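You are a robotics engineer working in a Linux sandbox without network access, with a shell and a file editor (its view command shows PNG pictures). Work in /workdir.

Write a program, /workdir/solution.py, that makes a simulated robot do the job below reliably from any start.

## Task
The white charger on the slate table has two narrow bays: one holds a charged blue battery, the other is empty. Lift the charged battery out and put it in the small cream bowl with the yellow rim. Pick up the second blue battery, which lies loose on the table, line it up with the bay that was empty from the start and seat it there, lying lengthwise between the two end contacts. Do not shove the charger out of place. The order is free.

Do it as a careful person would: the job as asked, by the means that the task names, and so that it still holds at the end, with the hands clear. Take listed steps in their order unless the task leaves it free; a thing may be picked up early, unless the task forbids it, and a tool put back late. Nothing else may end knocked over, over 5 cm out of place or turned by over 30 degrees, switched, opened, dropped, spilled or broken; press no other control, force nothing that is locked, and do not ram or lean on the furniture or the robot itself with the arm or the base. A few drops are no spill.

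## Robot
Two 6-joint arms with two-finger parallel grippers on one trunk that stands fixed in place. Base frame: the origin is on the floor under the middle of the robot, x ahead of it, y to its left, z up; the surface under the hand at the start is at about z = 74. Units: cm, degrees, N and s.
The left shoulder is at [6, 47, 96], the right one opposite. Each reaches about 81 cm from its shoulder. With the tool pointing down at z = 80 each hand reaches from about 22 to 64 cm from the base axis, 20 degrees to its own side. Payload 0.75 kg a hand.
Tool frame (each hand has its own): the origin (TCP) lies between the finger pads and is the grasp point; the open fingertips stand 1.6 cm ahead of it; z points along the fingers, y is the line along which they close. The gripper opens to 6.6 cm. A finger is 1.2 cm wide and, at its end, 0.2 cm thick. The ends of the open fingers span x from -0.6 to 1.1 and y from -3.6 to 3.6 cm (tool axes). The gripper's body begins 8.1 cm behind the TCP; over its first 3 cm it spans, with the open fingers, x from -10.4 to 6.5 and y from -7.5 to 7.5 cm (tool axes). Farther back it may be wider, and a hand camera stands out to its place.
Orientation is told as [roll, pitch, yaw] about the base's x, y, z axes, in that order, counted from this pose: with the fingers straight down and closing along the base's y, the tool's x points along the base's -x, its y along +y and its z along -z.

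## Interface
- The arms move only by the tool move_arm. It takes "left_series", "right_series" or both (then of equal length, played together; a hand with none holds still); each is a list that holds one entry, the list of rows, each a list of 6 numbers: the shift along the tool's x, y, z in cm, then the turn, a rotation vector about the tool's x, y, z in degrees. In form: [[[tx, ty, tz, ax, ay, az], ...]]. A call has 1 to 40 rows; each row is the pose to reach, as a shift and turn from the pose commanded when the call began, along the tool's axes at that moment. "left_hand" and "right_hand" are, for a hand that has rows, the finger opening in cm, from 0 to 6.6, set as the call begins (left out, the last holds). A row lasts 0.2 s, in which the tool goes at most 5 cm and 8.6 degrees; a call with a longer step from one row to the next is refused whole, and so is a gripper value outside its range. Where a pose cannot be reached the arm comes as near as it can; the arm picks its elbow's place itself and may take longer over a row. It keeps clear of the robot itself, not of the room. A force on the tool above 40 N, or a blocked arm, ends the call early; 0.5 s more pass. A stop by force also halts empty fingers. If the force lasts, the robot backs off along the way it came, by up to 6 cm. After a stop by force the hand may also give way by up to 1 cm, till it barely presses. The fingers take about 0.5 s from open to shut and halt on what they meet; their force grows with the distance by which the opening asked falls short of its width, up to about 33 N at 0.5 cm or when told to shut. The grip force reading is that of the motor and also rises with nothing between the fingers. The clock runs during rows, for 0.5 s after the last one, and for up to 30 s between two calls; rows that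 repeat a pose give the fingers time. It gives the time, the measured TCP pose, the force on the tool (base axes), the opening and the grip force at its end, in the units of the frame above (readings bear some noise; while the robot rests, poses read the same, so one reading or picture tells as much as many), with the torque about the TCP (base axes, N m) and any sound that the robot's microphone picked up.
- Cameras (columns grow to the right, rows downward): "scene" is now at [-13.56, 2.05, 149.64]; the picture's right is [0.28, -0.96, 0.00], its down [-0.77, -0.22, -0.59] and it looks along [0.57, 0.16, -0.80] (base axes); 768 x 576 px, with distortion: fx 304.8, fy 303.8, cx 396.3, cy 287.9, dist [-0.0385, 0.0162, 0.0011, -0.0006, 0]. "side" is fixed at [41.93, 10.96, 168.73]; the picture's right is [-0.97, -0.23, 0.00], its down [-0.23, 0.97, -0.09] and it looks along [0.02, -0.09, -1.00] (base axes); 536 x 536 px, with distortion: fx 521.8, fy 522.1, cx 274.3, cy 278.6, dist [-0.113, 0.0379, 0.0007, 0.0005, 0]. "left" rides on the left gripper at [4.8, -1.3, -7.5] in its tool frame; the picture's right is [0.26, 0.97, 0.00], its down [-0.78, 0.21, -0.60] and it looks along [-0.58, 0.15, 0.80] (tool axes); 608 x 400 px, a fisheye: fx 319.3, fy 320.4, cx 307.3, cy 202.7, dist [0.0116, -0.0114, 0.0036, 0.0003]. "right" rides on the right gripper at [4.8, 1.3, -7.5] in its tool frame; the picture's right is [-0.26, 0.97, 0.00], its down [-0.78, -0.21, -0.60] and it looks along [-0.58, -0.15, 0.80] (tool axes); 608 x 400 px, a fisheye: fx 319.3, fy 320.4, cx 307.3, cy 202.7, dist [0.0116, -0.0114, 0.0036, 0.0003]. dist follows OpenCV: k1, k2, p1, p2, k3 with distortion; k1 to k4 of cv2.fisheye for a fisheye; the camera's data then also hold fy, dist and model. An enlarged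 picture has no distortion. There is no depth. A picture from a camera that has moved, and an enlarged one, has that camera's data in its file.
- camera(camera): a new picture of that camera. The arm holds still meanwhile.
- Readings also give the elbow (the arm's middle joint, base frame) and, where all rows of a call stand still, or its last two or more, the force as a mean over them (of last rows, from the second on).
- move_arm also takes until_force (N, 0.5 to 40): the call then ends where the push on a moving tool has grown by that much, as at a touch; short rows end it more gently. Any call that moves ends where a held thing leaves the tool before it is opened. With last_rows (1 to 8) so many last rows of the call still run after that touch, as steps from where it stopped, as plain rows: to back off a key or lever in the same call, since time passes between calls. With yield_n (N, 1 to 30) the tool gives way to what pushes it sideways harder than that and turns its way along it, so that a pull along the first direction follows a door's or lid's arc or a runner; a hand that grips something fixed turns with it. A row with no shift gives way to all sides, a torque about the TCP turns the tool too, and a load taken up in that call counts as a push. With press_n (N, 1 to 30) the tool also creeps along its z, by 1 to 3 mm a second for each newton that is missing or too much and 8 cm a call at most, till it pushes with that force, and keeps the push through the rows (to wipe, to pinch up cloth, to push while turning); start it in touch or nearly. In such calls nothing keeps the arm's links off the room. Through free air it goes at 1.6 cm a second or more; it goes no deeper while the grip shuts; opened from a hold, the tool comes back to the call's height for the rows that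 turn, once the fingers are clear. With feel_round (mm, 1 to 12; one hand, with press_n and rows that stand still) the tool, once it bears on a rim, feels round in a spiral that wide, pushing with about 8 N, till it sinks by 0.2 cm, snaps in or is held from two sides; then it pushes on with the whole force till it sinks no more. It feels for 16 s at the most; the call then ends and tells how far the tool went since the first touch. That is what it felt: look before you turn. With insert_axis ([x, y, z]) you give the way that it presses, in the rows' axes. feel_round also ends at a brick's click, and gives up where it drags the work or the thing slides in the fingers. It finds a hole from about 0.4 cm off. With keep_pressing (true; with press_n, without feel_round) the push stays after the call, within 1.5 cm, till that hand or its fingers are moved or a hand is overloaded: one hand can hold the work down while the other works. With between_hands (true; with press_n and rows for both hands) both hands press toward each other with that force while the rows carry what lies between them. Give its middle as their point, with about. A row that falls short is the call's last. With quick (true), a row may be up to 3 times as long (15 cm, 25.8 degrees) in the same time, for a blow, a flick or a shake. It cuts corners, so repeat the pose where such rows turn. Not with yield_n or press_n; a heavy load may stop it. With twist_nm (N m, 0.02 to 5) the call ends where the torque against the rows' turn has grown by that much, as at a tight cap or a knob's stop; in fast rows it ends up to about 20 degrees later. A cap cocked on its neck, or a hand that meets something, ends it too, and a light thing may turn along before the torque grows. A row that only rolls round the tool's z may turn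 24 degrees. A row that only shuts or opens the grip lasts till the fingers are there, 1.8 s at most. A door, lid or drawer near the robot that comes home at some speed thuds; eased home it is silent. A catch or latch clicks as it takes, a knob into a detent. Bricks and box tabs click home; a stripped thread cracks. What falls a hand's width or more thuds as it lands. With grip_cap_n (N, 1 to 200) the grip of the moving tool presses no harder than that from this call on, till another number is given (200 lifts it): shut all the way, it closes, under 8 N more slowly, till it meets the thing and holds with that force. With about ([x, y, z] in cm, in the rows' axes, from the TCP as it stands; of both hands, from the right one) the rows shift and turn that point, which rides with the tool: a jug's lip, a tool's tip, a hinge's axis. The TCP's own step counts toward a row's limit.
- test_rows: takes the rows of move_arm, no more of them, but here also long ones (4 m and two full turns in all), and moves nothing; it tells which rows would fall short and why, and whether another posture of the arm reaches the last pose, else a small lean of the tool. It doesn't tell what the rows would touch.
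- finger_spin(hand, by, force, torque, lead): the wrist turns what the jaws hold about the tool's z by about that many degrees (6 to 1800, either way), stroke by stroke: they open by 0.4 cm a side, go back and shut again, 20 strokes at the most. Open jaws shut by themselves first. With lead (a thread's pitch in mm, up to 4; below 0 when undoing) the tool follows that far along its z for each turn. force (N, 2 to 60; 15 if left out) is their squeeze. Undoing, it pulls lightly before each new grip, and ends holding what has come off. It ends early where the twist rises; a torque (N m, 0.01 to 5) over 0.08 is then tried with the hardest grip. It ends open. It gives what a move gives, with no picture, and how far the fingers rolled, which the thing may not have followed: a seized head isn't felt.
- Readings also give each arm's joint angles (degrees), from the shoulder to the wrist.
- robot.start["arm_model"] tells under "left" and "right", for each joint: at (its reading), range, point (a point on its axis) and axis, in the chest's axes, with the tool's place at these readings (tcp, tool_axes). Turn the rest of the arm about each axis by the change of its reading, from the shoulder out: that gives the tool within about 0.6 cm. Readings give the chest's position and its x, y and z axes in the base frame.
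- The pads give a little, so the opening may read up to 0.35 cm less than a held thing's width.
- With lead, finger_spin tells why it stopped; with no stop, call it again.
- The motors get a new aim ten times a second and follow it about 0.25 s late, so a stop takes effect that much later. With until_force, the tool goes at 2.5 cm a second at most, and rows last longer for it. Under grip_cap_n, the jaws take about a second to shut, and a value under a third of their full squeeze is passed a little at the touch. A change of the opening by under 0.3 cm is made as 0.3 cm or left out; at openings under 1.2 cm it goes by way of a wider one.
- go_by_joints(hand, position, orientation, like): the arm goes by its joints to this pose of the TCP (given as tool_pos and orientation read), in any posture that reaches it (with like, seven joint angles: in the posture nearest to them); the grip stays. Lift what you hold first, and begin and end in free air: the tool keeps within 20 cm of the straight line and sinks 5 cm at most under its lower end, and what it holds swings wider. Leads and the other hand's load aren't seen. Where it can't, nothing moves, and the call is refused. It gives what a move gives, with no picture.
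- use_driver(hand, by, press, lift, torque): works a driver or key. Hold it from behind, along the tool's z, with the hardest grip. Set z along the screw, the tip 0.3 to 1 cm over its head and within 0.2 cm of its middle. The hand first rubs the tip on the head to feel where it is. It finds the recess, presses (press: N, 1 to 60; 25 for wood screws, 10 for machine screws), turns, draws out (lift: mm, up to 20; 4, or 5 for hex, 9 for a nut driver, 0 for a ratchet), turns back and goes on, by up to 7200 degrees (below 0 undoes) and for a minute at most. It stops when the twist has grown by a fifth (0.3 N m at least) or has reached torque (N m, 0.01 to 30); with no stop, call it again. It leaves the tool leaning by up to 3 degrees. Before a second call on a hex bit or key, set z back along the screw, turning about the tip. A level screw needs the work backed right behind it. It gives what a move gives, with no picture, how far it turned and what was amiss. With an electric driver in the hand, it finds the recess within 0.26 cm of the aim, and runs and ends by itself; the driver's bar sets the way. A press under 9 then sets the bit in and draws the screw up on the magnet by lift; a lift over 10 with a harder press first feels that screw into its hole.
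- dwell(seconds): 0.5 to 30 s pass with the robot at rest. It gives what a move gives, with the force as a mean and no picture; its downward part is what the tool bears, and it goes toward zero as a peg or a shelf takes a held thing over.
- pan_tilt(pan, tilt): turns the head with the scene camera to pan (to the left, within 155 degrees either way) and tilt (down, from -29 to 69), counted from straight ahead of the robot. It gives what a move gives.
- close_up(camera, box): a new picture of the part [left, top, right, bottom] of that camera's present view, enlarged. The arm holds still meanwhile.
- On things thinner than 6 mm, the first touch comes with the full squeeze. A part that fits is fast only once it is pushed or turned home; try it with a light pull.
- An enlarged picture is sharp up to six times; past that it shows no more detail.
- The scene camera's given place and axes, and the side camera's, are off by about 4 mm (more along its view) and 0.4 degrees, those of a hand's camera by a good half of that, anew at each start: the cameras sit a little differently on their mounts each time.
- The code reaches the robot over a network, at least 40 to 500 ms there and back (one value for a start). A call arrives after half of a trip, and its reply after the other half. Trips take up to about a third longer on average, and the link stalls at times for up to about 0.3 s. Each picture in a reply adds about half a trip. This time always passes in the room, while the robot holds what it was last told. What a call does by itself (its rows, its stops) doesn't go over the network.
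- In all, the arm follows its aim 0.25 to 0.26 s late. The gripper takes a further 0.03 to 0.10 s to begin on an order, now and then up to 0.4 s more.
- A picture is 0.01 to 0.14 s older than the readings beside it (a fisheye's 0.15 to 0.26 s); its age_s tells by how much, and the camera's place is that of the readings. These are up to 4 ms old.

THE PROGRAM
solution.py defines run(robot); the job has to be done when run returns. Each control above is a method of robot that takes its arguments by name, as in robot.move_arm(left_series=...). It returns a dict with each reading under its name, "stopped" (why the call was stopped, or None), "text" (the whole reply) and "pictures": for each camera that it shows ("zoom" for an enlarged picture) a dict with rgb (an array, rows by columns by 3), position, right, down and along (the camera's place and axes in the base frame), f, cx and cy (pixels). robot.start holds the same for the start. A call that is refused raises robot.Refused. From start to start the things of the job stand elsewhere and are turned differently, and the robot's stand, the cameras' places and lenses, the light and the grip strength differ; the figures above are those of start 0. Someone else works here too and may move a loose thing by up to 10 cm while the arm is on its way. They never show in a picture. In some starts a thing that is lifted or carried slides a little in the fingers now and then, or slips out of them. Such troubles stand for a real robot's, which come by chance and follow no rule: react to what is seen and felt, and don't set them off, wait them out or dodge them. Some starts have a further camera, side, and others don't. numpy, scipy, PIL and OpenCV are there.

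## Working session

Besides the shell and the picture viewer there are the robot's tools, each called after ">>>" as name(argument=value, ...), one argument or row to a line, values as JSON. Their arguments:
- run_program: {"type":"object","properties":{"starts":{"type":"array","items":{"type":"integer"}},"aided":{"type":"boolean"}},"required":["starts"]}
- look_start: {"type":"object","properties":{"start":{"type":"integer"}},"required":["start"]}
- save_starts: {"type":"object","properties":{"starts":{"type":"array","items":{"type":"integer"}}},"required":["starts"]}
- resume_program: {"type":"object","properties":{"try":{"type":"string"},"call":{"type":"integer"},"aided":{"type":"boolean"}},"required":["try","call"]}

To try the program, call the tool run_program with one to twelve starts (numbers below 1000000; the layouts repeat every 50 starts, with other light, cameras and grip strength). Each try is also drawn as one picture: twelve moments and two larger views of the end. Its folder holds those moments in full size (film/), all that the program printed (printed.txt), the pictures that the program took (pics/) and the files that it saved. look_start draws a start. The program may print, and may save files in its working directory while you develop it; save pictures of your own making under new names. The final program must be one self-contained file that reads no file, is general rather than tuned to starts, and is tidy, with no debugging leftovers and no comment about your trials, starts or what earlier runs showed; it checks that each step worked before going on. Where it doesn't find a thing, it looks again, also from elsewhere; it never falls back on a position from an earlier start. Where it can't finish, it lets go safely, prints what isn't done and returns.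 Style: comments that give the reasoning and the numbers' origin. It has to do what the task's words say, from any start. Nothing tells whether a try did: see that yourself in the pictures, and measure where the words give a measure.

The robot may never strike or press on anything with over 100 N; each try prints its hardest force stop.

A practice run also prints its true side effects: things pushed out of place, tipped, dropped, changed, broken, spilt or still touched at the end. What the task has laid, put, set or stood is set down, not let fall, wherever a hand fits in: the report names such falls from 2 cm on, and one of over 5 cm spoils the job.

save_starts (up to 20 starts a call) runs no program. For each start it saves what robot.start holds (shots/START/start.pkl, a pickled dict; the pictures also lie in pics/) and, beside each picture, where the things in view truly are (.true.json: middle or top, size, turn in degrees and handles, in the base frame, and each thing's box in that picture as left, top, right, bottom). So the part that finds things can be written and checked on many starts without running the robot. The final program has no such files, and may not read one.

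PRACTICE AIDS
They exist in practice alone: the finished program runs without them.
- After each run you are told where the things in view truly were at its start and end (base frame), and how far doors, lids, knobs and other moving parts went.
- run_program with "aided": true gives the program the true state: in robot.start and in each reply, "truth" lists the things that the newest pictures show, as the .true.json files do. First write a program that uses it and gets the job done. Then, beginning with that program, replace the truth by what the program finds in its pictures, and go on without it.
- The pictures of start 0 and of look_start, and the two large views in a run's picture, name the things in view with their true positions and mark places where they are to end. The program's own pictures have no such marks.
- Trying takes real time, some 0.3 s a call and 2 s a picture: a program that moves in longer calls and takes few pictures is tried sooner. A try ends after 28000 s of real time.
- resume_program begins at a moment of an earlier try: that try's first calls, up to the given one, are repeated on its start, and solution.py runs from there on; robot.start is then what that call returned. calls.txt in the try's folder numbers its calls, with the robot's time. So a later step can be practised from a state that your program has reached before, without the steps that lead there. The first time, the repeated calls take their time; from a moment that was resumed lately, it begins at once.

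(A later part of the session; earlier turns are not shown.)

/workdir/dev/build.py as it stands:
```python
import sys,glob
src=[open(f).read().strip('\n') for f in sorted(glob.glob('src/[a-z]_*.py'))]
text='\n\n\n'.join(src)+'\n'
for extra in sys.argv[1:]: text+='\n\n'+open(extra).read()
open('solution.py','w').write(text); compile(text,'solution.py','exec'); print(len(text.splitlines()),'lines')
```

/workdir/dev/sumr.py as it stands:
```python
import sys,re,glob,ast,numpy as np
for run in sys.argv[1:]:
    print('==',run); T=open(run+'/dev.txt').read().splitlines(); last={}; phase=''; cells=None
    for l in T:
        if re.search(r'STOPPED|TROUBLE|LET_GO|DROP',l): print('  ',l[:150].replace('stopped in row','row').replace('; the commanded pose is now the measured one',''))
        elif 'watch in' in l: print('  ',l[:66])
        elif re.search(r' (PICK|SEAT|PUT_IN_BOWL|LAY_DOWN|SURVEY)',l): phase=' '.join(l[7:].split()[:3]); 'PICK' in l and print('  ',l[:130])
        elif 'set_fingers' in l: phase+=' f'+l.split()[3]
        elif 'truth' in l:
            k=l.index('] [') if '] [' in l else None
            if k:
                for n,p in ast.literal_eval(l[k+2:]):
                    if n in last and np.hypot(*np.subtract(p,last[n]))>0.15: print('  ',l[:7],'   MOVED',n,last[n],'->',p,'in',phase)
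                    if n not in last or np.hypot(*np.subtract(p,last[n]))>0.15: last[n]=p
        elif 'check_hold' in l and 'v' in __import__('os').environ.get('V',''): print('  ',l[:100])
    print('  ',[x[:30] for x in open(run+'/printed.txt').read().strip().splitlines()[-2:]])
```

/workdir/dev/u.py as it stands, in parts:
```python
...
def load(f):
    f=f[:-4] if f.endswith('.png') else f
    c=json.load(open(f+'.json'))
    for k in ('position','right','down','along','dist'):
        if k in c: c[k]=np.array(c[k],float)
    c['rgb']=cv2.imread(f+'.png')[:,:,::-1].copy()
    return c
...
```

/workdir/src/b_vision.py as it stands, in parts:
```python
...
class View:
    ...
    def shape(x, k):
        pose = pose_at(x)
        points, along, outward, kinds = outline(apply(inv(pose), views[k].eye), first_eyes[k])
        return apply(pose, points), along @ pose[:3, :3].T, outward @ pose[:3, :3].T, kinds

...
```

```bash
cd /workdir; python3 dev/sumr.py runs/024_* | grep -v "watch in" | cut -c1-150
```

```text
== runs/024_start136
     35.0 PICK charged right [-0.87  0.00  0.50] pitch 30 roll 2 at [52.01 -1.24 76.61] h-0.0 t0.0
     57.5 LET_GO charged right
     67.1 TROUBLE Trouble('DROP forced in lay_down')
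     97.2 PICK charged right [-0.87  0.00  0.50] pitch 30 roll 14 at [51.63 -1.35 77.28] h-1.8 t-15.0
    149.8 PICK charged left [-1.00  0.00  0.09] pitch 5 roll 0 at [29.83 -0.09 74.46] h-0.9 t0.0
    169.9 LET_GO charged left
    180.9 TROUBLE Trouble('DROP forced in put_in_bowl')
    209.8 PICK charged left [ 1.00 -0.00 -0.09] pitch 5 roll 0 at [ 29.55   0.35  74.72] h0.0 t0.0
    260.3 PICK loose right [ 1.00 -0.00 -0.09] pitch 5 roll 0 at [ 35.47 -19.31  74.72] h-116.0 t0.0
    308.5 PICK loose left [-0.87  0.00  0.50] pitch 30 roll 0 at [29.93 -0.04 74.49] h0.6 t-0.0
   ['Done: the loose cell seated in', 'Done: the charged cell in the ']
== runs/024_start137
     38.6 PICK charged right [-0.97  0.00  0.26] pitch 15 roll 0 at [46.36 -8.06 76.63] h-0.5 t-0.3
     64.1 LET_GO charged right
     75.2 TROUBLE Trouble('DROP forced in lay_down')
    106.2 PICK charged right [-0.98  0.00  0.17] pitch 10 roll 0 at [46.30 -8.24 76.69] h0.4 t-0.2
    161.6 PICK charged left [-1.00  0.00  0.09] pitch 5 roll 0 at [30.01 -0.34 74.59] h-1.1 t0.0
    186.3 LET_GO charged left
    198.3 TROUBLE Trouble('DROP forced in put_in_bowl')
    230.4 PICK charged left [ 1.00 -0.00 -0.09] pitch 5 roll 0 at [ 29.72   0.00  74.72] h0.0 t0.0
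    286.0 PICK loose right [-0.94  0.00  0.34] pitch 20 roll 5 at [ 26.30 -22.32  74.72] h160.0 t0.0
   ['Done: the loose cell seated in', 'Done: the charged cell in the ']
== runs/024_start138
     43.0 PICK charged right [-0.97  0.00  0.26] pitch 15 roll 0 at [ 51.70 -12.45  76.63] h0.3 t-0.1
     69.1 LET_GO charged right
     84.5 TROUBLE Trouble('DROP forced in put_in_bowl')
    118.2 PICK charged right [-0.94  0.00  0.34] pitch 20 roll 0 at [ 51.63 -12.66  76.67] h1.2 t-0.4
    182.5 PICK loose right [-0.94  0.00  0.34] pitch 20 roll -5 at [ 40.87 -31.47  74.72] h-124.0 t0.0
   ['Done: the loose cell seated in', 'Done: the charged cell in the ']
== runs/024_start139
     37.8 PICK charged right [-0.97  0.00  0.26] pitch 15 roll 0 at [47.04 -6.84 76.63] h0.6 t-0.4
     60.2 LET_GO charged right
     72.1 TROUBLE Trouble('DROP forced in lay_down')
    103.2 PICK charged right [-0.98  0.00  0.17] pitch 10 roll 0 at [46.87 -6.97 76.65] h0.7 t-0.3
    157.9 PICK charged left [-1.00  0.00  0.09] pitch 5 roll 0 at [29.81 -1.89 74.39] h0.4 t0.0
    180.8 LET_GO charged left
    194.6 TROUBLE Trouble('DROP forced in put_in_bowl')
    227.4 PICK charged left [ 1.00 -0.00 -0.09] pitch 5 roll 0 at [29.85 -1.50 74.72] h0.0 t0.0
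    251.3 PICK charged right [ 0.98 -0.00 -0.17] pitch 10 roll -20 at [ 30.10   5.50  74.54] h-135.8 t-0.0
    265.6     MOVED bowl [33.0, 12.3] -> [33.1, 12.5] in PICK charged right f2.23
    281.6     MOVED bowl [33.1, 12.5] -> [33.3, 12.9] in PICK charged right f2.23 f0
    290.9     MOVED bowl [33.3, 12.9] -> [33.8, 13.7] in LAY_DOWN charged right
    310.9 PICK charged left [ 1.00 -0.00 -0.09] pitch 5 roll 0 at [29.70 -1.77 74.07] h-179.9 t0.0
    371.3 PICK loose right [-0.94  0.00  0.34] pitch 20 roll 15 at [ 48.48 -28.34  74.72] h-172.0 t0.0
   ['Done: the loose cell seated in', 'Done: the charged cell in the ']
```

```bash
cd /workdir; python3 dev/build.py; awk 'length>100{print FNR": "length}' solution.py; tail -22 solution.py; md5sum solution.py; cp solution.py dev/final_v1.py
```

```text
1557 lines
            self.bystander, = (cell for other, cell in self.cells.items() if other != name)
            if not any(self.carry(name) for _ in range(5)):
                raise Trouble(f"the {name} cell does not get to its goal")
        if self.missing:
            raise Trouble(f"the {min(self.missing)} cell is nowhere to be seen")
        return not left


def run(robot):
    job = Job(robot)
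    job.prepare()
    for job.round in range(12):     # one to do the job, one to check it, the rest for mishaps
        try:
            if job.work():
                break
        except job.setbacks as trouble:
            print(f"Looking again: {trouble}.")
    for arm in job.arms:
        with contextlib.suppress(*job.setbacks):
            job.park(arm)
    for name, goal in (("loose", "seated in the empty bay"), ("charged", "in the bowl")):
        print(f"{'Done' if job.done(name) else 'NOT DONE'}: the {name} cell {goal}.")
9d3d8c2329a414270b03f317637c79b2  solution.py
```

>>> run_program(
  starts=[40,41,42,43,44,45,46,47,48,49],
)

```text
start 40: the program ran to its end; ended at 243 s after 101 calls; force stops 0; side effects: none; picture: runs/025_start40/film.png
truly, at the start (base frame, cm): rechargeable cell middle [46.2, -12.1, 76.7], turned -90.0 degrees; small mixing bowl middle [45.0, 14.8, 76.8], turned -119.0 degrees; rechargeable cell middle [32.8, -22.0, 74.7], turned 44.0 degrees; left charger bay top [46.2, -7.8, 76.0], turned -90.0 degrees; cell charger middle [44.6, -10.0, 75.6], turned -90.0 degrees; cell charger cord middle [57.6, -8.4, 77.2]; cell charger plug middle [68.0, -10.0, 76.1], turned -90.0 degrees
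truly, at the end (base frame, cm): rechargeable cell middle [36.5, 13.8, 75.2], turned -90.0 degrees; small mixing bowl middle [36.7, 13.8, 76.8], turned -119.0 degrees; rechargeable cell middle [46.2, -7.7, 76.7], turned -91.0 degrees; left charger bay top [46.2, -7.7, 76.0], turned -90.0 degrees; cell charger middle [44.7, -9.9, 75.6], turned -90.0 degrees
Done: the loose cell seated in the empty bay.
Done: the charged cell in the bowl.

start 41: the program ran to its end; ended at 252 s after 99 calls; force stops 0; side effects: none; picture: runs/025_start41/film.png
truly, at the start (base frame, cm): rechargeable cell middle [51.3, -2.1, 76.7], turned -90.0 degrees; small mixing bowl middle [34.2, 11.7, 76.8], turned -173.0 degrees; rechargeable cell middle [51.5, -14.7, 74.7], turned -103.0 degrees; left charger bay top [51.2, 2.2, 76.0], turned -90.0 degrees; cell charger middle [49.7, 0.0, 75.6], turned -90.0 degrees; cell charger cord middle [62.6, 1.5, 77.2]; cell charger plug middle [73.0, 0.0, 76.1], turned -90.0 degrees
truly, at the end (base frame, cm): rechargeable cell middle [35.5, 18.5, 75.2], turned -71.0 degrees; small mixing bowl middle [35.5, 18.4, 76.8], turned -173.0 degrees; rechargeable cell middle [51.1, 2.0, 76.7], turned -90.0 degrees; left charger bay top [51.2, 2.0, 76.0], turned -90.0 degrees
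Done: the loose cell seated in the empty bay.
Done: the charged cell in the bowl.

start 42: the program ran to its end; ended at 224 s after 95 calls; force stops 0; side effects: none; picture: runs/025_start42/film.png
truly, at the start (base frame, cm): rechargeable cell middle [46.2, -7.1, 76.7], turned -90.0 degrees; small mixing bowl middle [49.6, 19.8, 76.8], turned 177.0 degrees; rechargeable cell middle [51.2, -28.4, 74.7], turned -94.0 degrees; left charger bay top [46.2, -2.8, 76.0], turned -90.0 degrees; cell charger middle [44.6, -5.0, 75.6], turned -90.0 degrees; cell charger cord middle [57.6, -3.4, 77.2]; cell charger plug middle [68.0, -5.0, 76.1], turned -90.0 degrees
truly, at the end (base frame, cm): rechargeable cell middle [49.3, 19.7, 75.2], turned -90.0 degrees; small mixing bowl middle [49.6, 19.8, 76.8], turned 177.0 degrees; rechargeable cell middle [46.0, -2.9, 76.7], turned -89.0 degrees; left charger bay top [46.2, -2.8, 76.0], turned -90.0 degrees; cell charger middle [44.7, -5.0, 75.6], turned -90.0 degrees
Done: the loose cell seated in the empty bay.
Done: the charged cell in the bowl.

start 43: the program ran to its end; ended at 254 s after 110 calls; force stops 0; side effects: none; picture: runs/025_start43/film.png
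truly, at the start (base frame, cm): rechargeable cell middle [51.2, -12.1, 76.7], turned -90.0 degrees; small mixing bowl middle [36.6, 10.0, 76.8], turned -95.0 degrees; rechargeable cell middle [47.9, -27.5, 74.7], turned -123.0 degrees; left charger bay top [51.2, -7.8, 76.0], turned -90.0 degrees; cell charger middle [49.6, -10.0, 75.6], turned -90.0 degrees; cell charger cord middle [62.6, -8.5, 77.2]; cell charger plug middle [73.0, -10.0, 76.1], turned -90.0 degrees
truly, at the end (base frame, cm): rechargeable cell middle [27.9, 7.4, 75.2], turned -172.0 degrees; small mixing bowl middle [28.0, 7.9, 76.8], turned -96.0 degrees; rechargeable cell middle [51.0, -7.8, 76.7], turned -90.0 degrees; left charger bay top [51.2, -7.7, 76.0], turned -90.0 degrees; cell charger middle [49.7, -9.9, 75.6], turned -90.0 degrees
Done: the loose cell seated in the empty bay.
Done: the charged cell in the bowl.

start 44: the program ran to its end; ended at 271 s after 113 calls; force stops 0; side effects: none; picture: runs/025_start44/film.png
truly, at the start (base frame, cm): rechargeable cell middle [51.3, -12.1, 76.7], turned -90.0 degrees; small mixing bowl middle [43.4, 8.0, 76.8], turned -144.0 degrees; rechargeable cell middle [42.6, -30.0, 74.7], turned -34.0 degrees; left charger bay top [51.2, -7.8, 76.0], turned -90.0 degrees; cell charger middle [49.7, -10.0, 75.6], turned -90.0 degrees; cell charger cord middle [62.6, -8.4, 77.2]; cell charger plug middle [73.0, -10.0, 76.1], turned -90.0 degrees
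truly, at the end (base frame, cm): rechargeable cell middle [43.2, 7.8, 75.2], turned -90.0 degrees; small mixing bowl middle [43.4, 8.0, 76.8], turned -144.0 degrees; rechargeable cell middle [51.2, -7.9, 76.7], turned -90.0 degrees; left charger bay top [51.2, -7.8, 76.0], turned -90.0 degrees; cell charger middle [49.7, -10.0, 75.6], turned -90.0 degrees
Looking again: the cell is not where it was expected.
Done: the loose cell seated in the empty bay.
Done: the charged cell in the bowl.

start 45: the program ran to its end; ended at 226 s after 105 calls; force stops 0; side effects: none; picture: runs/025_start45/film.png
truly, at the start (base frame, cm): rechargeable cell middle [51.2, -7.1, 76.7], turned -90.0 degrees; small mixing bowl middle [41.1, 15.5, 76.8], turned -165.0 degrees; rechargeable cell middle [48.1, -24.1, 74.7], turned -157.0 degrees; left charger bay top [51.2, -2.8, 76.0], turned -90.0 degrees; cell charger middle [49.6, -5.0, 75.6], turned -90.0 degrees; cell charger cord middle [62.6, -3.5, 77.2]; cell charger plug middle [73.0, -5.0, 76.1], turned -90.0 degrees
truly, at the end (base frame, cm): rechargeable cell middle [41.0, 15.4, 75.2], turned -90.0 degrees; small mixing bowl middle [41.1, 15.5, 76.8], turned -165.0 degrees; rechargeable cell middle [51.3, -2.7, 76.7], turned -88.0 degrees; left charger bay top [51.2, -2.7, 76.0], turned -90.0 degrees
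Done: the loose cell seated in the empty bay.
Done: the charged cell in the bowl.

start 46: the program ran to its end; ended at 261 s after 123 calls; force stops 0; side effects: none; picture: runs/025_start46/film.png
truly, at the start (base frame, cm): rechargeable cell middle [46.2, -7.1, 76.7], turned -90.0 degrees; small mixing bowl middle [38.0, 16.5, 76.8], turned -14.0 degrees; rechargeable cell middle [46.2, -23.7, 74.7], turned 116.0 degrees; left charger bay top [46.2, -2.8, 76.0], turned -90.0 degrees; cell charger middle [44.6, -5.0, 75.6], turned -90.0 degrees; cell charger cord middle [57.6, -3.4, 77.2]; cell charger plug middle [68.0, -5.0, 76.1], turned -90.0 degrees
truly, at the end (base frame, cm): rechargeable cell middle [37.6, 16.4, 75.2], turned -71.0 degrees; small mixing bowl middle [38.0, 16.5, 76.8], turned -14.0 degrees; rechargeable cell middle [46.3, -2.7, 76.7], turned -90.0 degrees; left charger bay top [46.3, -2.7, 76.0], turned -90.0 degrees
Done: the loose cell seated in the empty bay.
Done: the charged cell in the bowl.

start 47: the program ran to its end; ended at 218 s after 98 calls; force stops 0; side effects: none; picture: runs/025_start47/film.png
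truly, at the start (base frame, cm): rechargeable cell middle [46.3, -2.1, 76.7], turned -90.0 degrees; small mixing bowl middle [27.0, 19.0, 76.8], turned -55.0 degrees; rechargeable cell middle [38.3, -20.7, 74.7], turned -120.0 degrees; left charger bay top [46.2, 2.2, 76.0], turned -90.0 degrees; cell charger middle [44.7, 0.0, 75.6], turned -90.0 degrees; cell charger cord middle [57.6, 1.6, 77.2]; cell charger plug middle [68.0, 0.0, 76.1], turned -90.0 degrees
truly, at the end (base frame, cm): rechargeable cell middle [26.8, 18.9, 75.2], turned 110.0 degrees; small mixing bowl middle [27.0, 19.0, 76.8], turned -55.0 degrees; rechargeable cell middle [46.4, 2.2, 76.7], turned -91.0 degrees; left charger bay top [46.2, 2.2, 76.0], turned -90.0 degrees
Done: the loose cell seated in the empty bay.
Done: the charged cell in the bowl.

start 48: the program ran to its end; ended at 254 s after 108 calls; force stops 0; side effects: none; picture: runs/025_start48/film.png
truly, at the start (base frame, cm): rechargeable cell middle [46.2, -12.1, 76.7], turned -90.0 degrees; small mixing bowl middle [48.5, 9.9, 76.8], turned 77.0 degrees; rechargeable cell middle [26.0, -22.7, 74.7], turned -6.0 degrees; left charger bay top [46.2, -7.8, 76.0], turned -90.0 degrees; cell charger middle [44.6, -10.0, 75.6], turned -90.0 degrees; cell charger cord middle [57.6, -8.4, 77.2]; cell charger plug middle [68.0, -10.0, 76.1], turned -90.0 degrees
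truly, at the end (base frame, cm): rechargeable cell middle [48.5, 10.2, 75.2], turned -10.0 degrees; small mixing bowl middle [48.5, 9.9, 76.8], turned 77.0 degrees; rechargeable cell middle [46.0, -8.0, 76.7], turned -90.0 degrees; left charger bay top [46.2, -7.8, 76.0], turned -90.0 degrees; cell charger middle [44.6, -10.0, 75.6], turned -90.0 degrees
Done: the loose cell seated in the empty bay.
Done: the charged cell in the bowl.

start 49: the program ran to its end; ended at 272 s after 118 calls; force stops 0; side effects: none; picture: runs/025_start49/film.png
truly, at the start (base frame, cm): rechargeable cell middle [56.3, 2.9, 76.7], turned -90.0 degrees; small mixing bowl middle [36.3, 24.1, 76.8], turned -33.0 degrees; rechargeable cell middle [42.1, -9.9, 74.7], turned -38.0 degrees; left charger bay top [56.2, 7.2, 76.0], turned -90.0 degrees; cell charger middle [54.7, 5.0, 75.6], turned -90.0 degrees; cell charger cord middle [67.6, 6.5, 77.2]
truly, at the end (base frame, cm): rechargeable cell middle [36.3, 24.2, 75.2], turned 130.0 degrees; small mixing bowl middle [36.3, 24.1, 76.8], turned -33.0 degrees; rechargeable cell middle [56.2, 7.1, 76.7], turned -90.0 degrees; left charger bay top [56.2, 7.2, 76.0], turned -90.0 degrees; tray middle [56.0, -75.5, 104.2], turned 0.0 degrees
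Done: the loose cell seated in the empty bay.
Done: the charged cell in the bowl.
```

View /workdir/runs/025_start43/film.png

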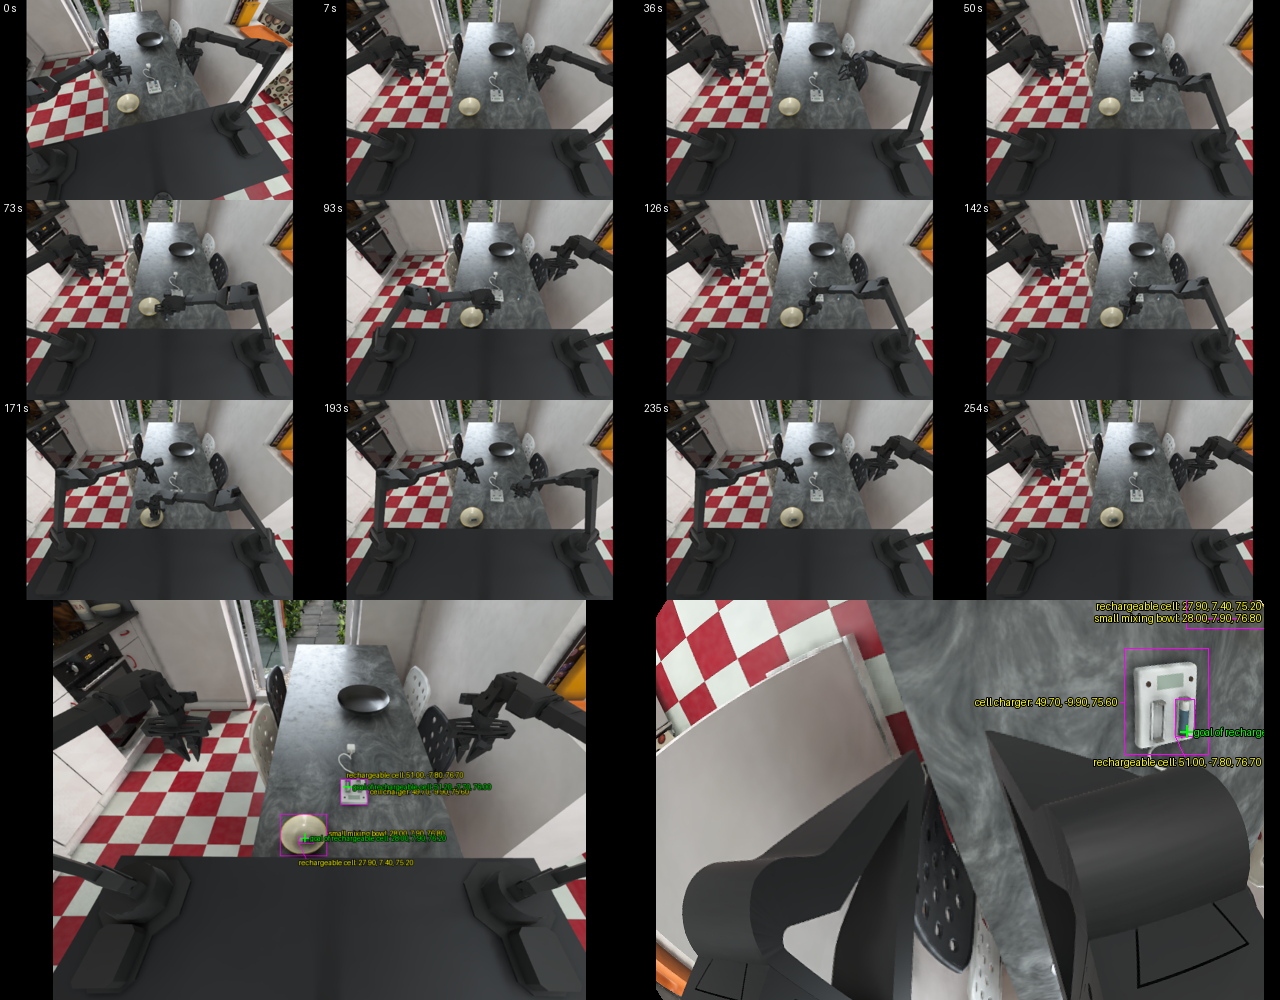

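```bash
cd /workdir; ls runs/025_start44 runs/025_start44/film; ls runs/025_start44/pics | grep png | tr '\n' ' '; head -30 runs/025_start44/calls.txt | cut -c1-200
```

```text
runs/025_start44:
calls.txt
film
film.png
pics
printed.txt
solution.py

runs/025_start44/film:
00_0s.png
01_18s.png
02_35s.png
03_58s.png
04_76s.png
05_94s.png
06_114s.png
07_135s.png
08_169s.png
09_199s.png
10_228s.png
11_271s.png
000_left.png 000_right.png 000_scene.png 000_side.png 002_scene.png 003_left.png 004_right.png 010_zoom.png 013_zoom.png 016_zoom.png 022_right.png 023_zoom.png 025_right.png 028_right.png 030_right.png 034_right.png 035_zoom.png 039_right.png 045_right.png 051_left.png 052_zoom.png 054_left.png 057_left.png 060_left.png 064_left.png 067_left.png 069_left.png 074_left.png 077_zoom.png 080_right.png 081_zoom.png 084_right.png 088_zoom.png 090_zoom.png 093_zoom.png 094_zoom.png 097_right.png 098_zoom.png 101_right.png 103_right.png 107_right.png 109_right.png 112_right.png 119_zoom.png 120_right.png 122_zoom.png 123_right.png 125_zoom.png 126_right.png 133_zoom.png 135_zoom.png 138_zoom.png 1 1.3 s pan_tilt
2 1.6 s camera
3 1.9 s camera
4 2.2 s camera
5 7.3 s move_arm
6 8.2 s go_by_joints
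7 10.8 s move_arm
8 11.7 s go_by_joints
9 11.9 s close_up
10 17.8 s move_arm
11 18.0 s close_up
12 24.8 s move_arm
13 25.0 s close_up
14 35.4 s move_arm
15 36.5 s move_arm
16 43.9 s move_arm
17 44.1 s camera
18 44.7 s close_up
19 47.9 s move_arm
20 48.1 s camera
21 50.6 s move_arm
22 50.8 s camera
23 53.7 s move_arm
24 53.9 s camera
25 55.4 s move_arm
26 57.9 s move_arm
27 58.1 s camera
28 58.7 s close_up
29 63.4 s move_arm
30 68.0 s move_arm
```

```bash
cd /workdir; cat > /tmp/end.py <<'E'
import glob,cv2,numpy as np,sys
rows=[]
for run in sorted(glob.glob(sys.argv[1]+'_*')):
    z=sorted(glob.glob(run+'/pics/*_zoom.png'))[-3:]
    ims=[]
    for f in (z[0],z[1]):
        im=cv2.imread(f); k=300/im.shape[0]; im=cv2.resize(im,None,fx=k,fy=k,interpolation=cv2.INTER_AREA)
        w=420 if f==z[0] else 300
        c=np.zeros((300,w,3),np.uint8); o=max(0,(im.shape[1]-w)//2); part=im[:300,o:o+w]; c[:part.shape[0],:part.shape[1]]=part; ims.append(c)
    r=np.hstack(ims); cv2.putText(r,run.split('start')[1],(5,22),0,.8,(0,255,255),2); rows.append(r)
if len(rows)%2: rows.append(rows[0]*0)
cv2.imwrite('/tmp/end.png',np.vstack([np.hstack(rows[i:i+2]) for i in range(0,len(rows),2)]))
E
python3 /tmp/end.py runs/025
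cat > /tmp/seq.py <<'E'
import glob,cv2,json,numpy as np,sys
rows=[]
for run in sys.argv[1:]:
    ims=[]
    for f in sorted(glob.glob(run+'/pics/*_zoom.png')):
        j=json.load(open(f[:-4]+'.json'))
        if j['position'][2]>130:
            im=cv2.resize(cv2.imread(f),(330,200),interpolation=cv2.INTER_AREA); cv2.putText(im,run.split('start')[1]+' #'+f.split('/')[-1][:3],(3,16),0,.55,(0,255,255),2); ims.append(im)
    ims=(ims+[ims[0]*0]*10)[:10]; rows+=[np.hstack(ims[:5]),np.hstack(ims[5:])]
cv2.imwrite('/tmp/seq.png',np.vstack(rows))
E
python3 /tmp/seq.py runs/025_start4[0134]
```

```text
(no output)
```

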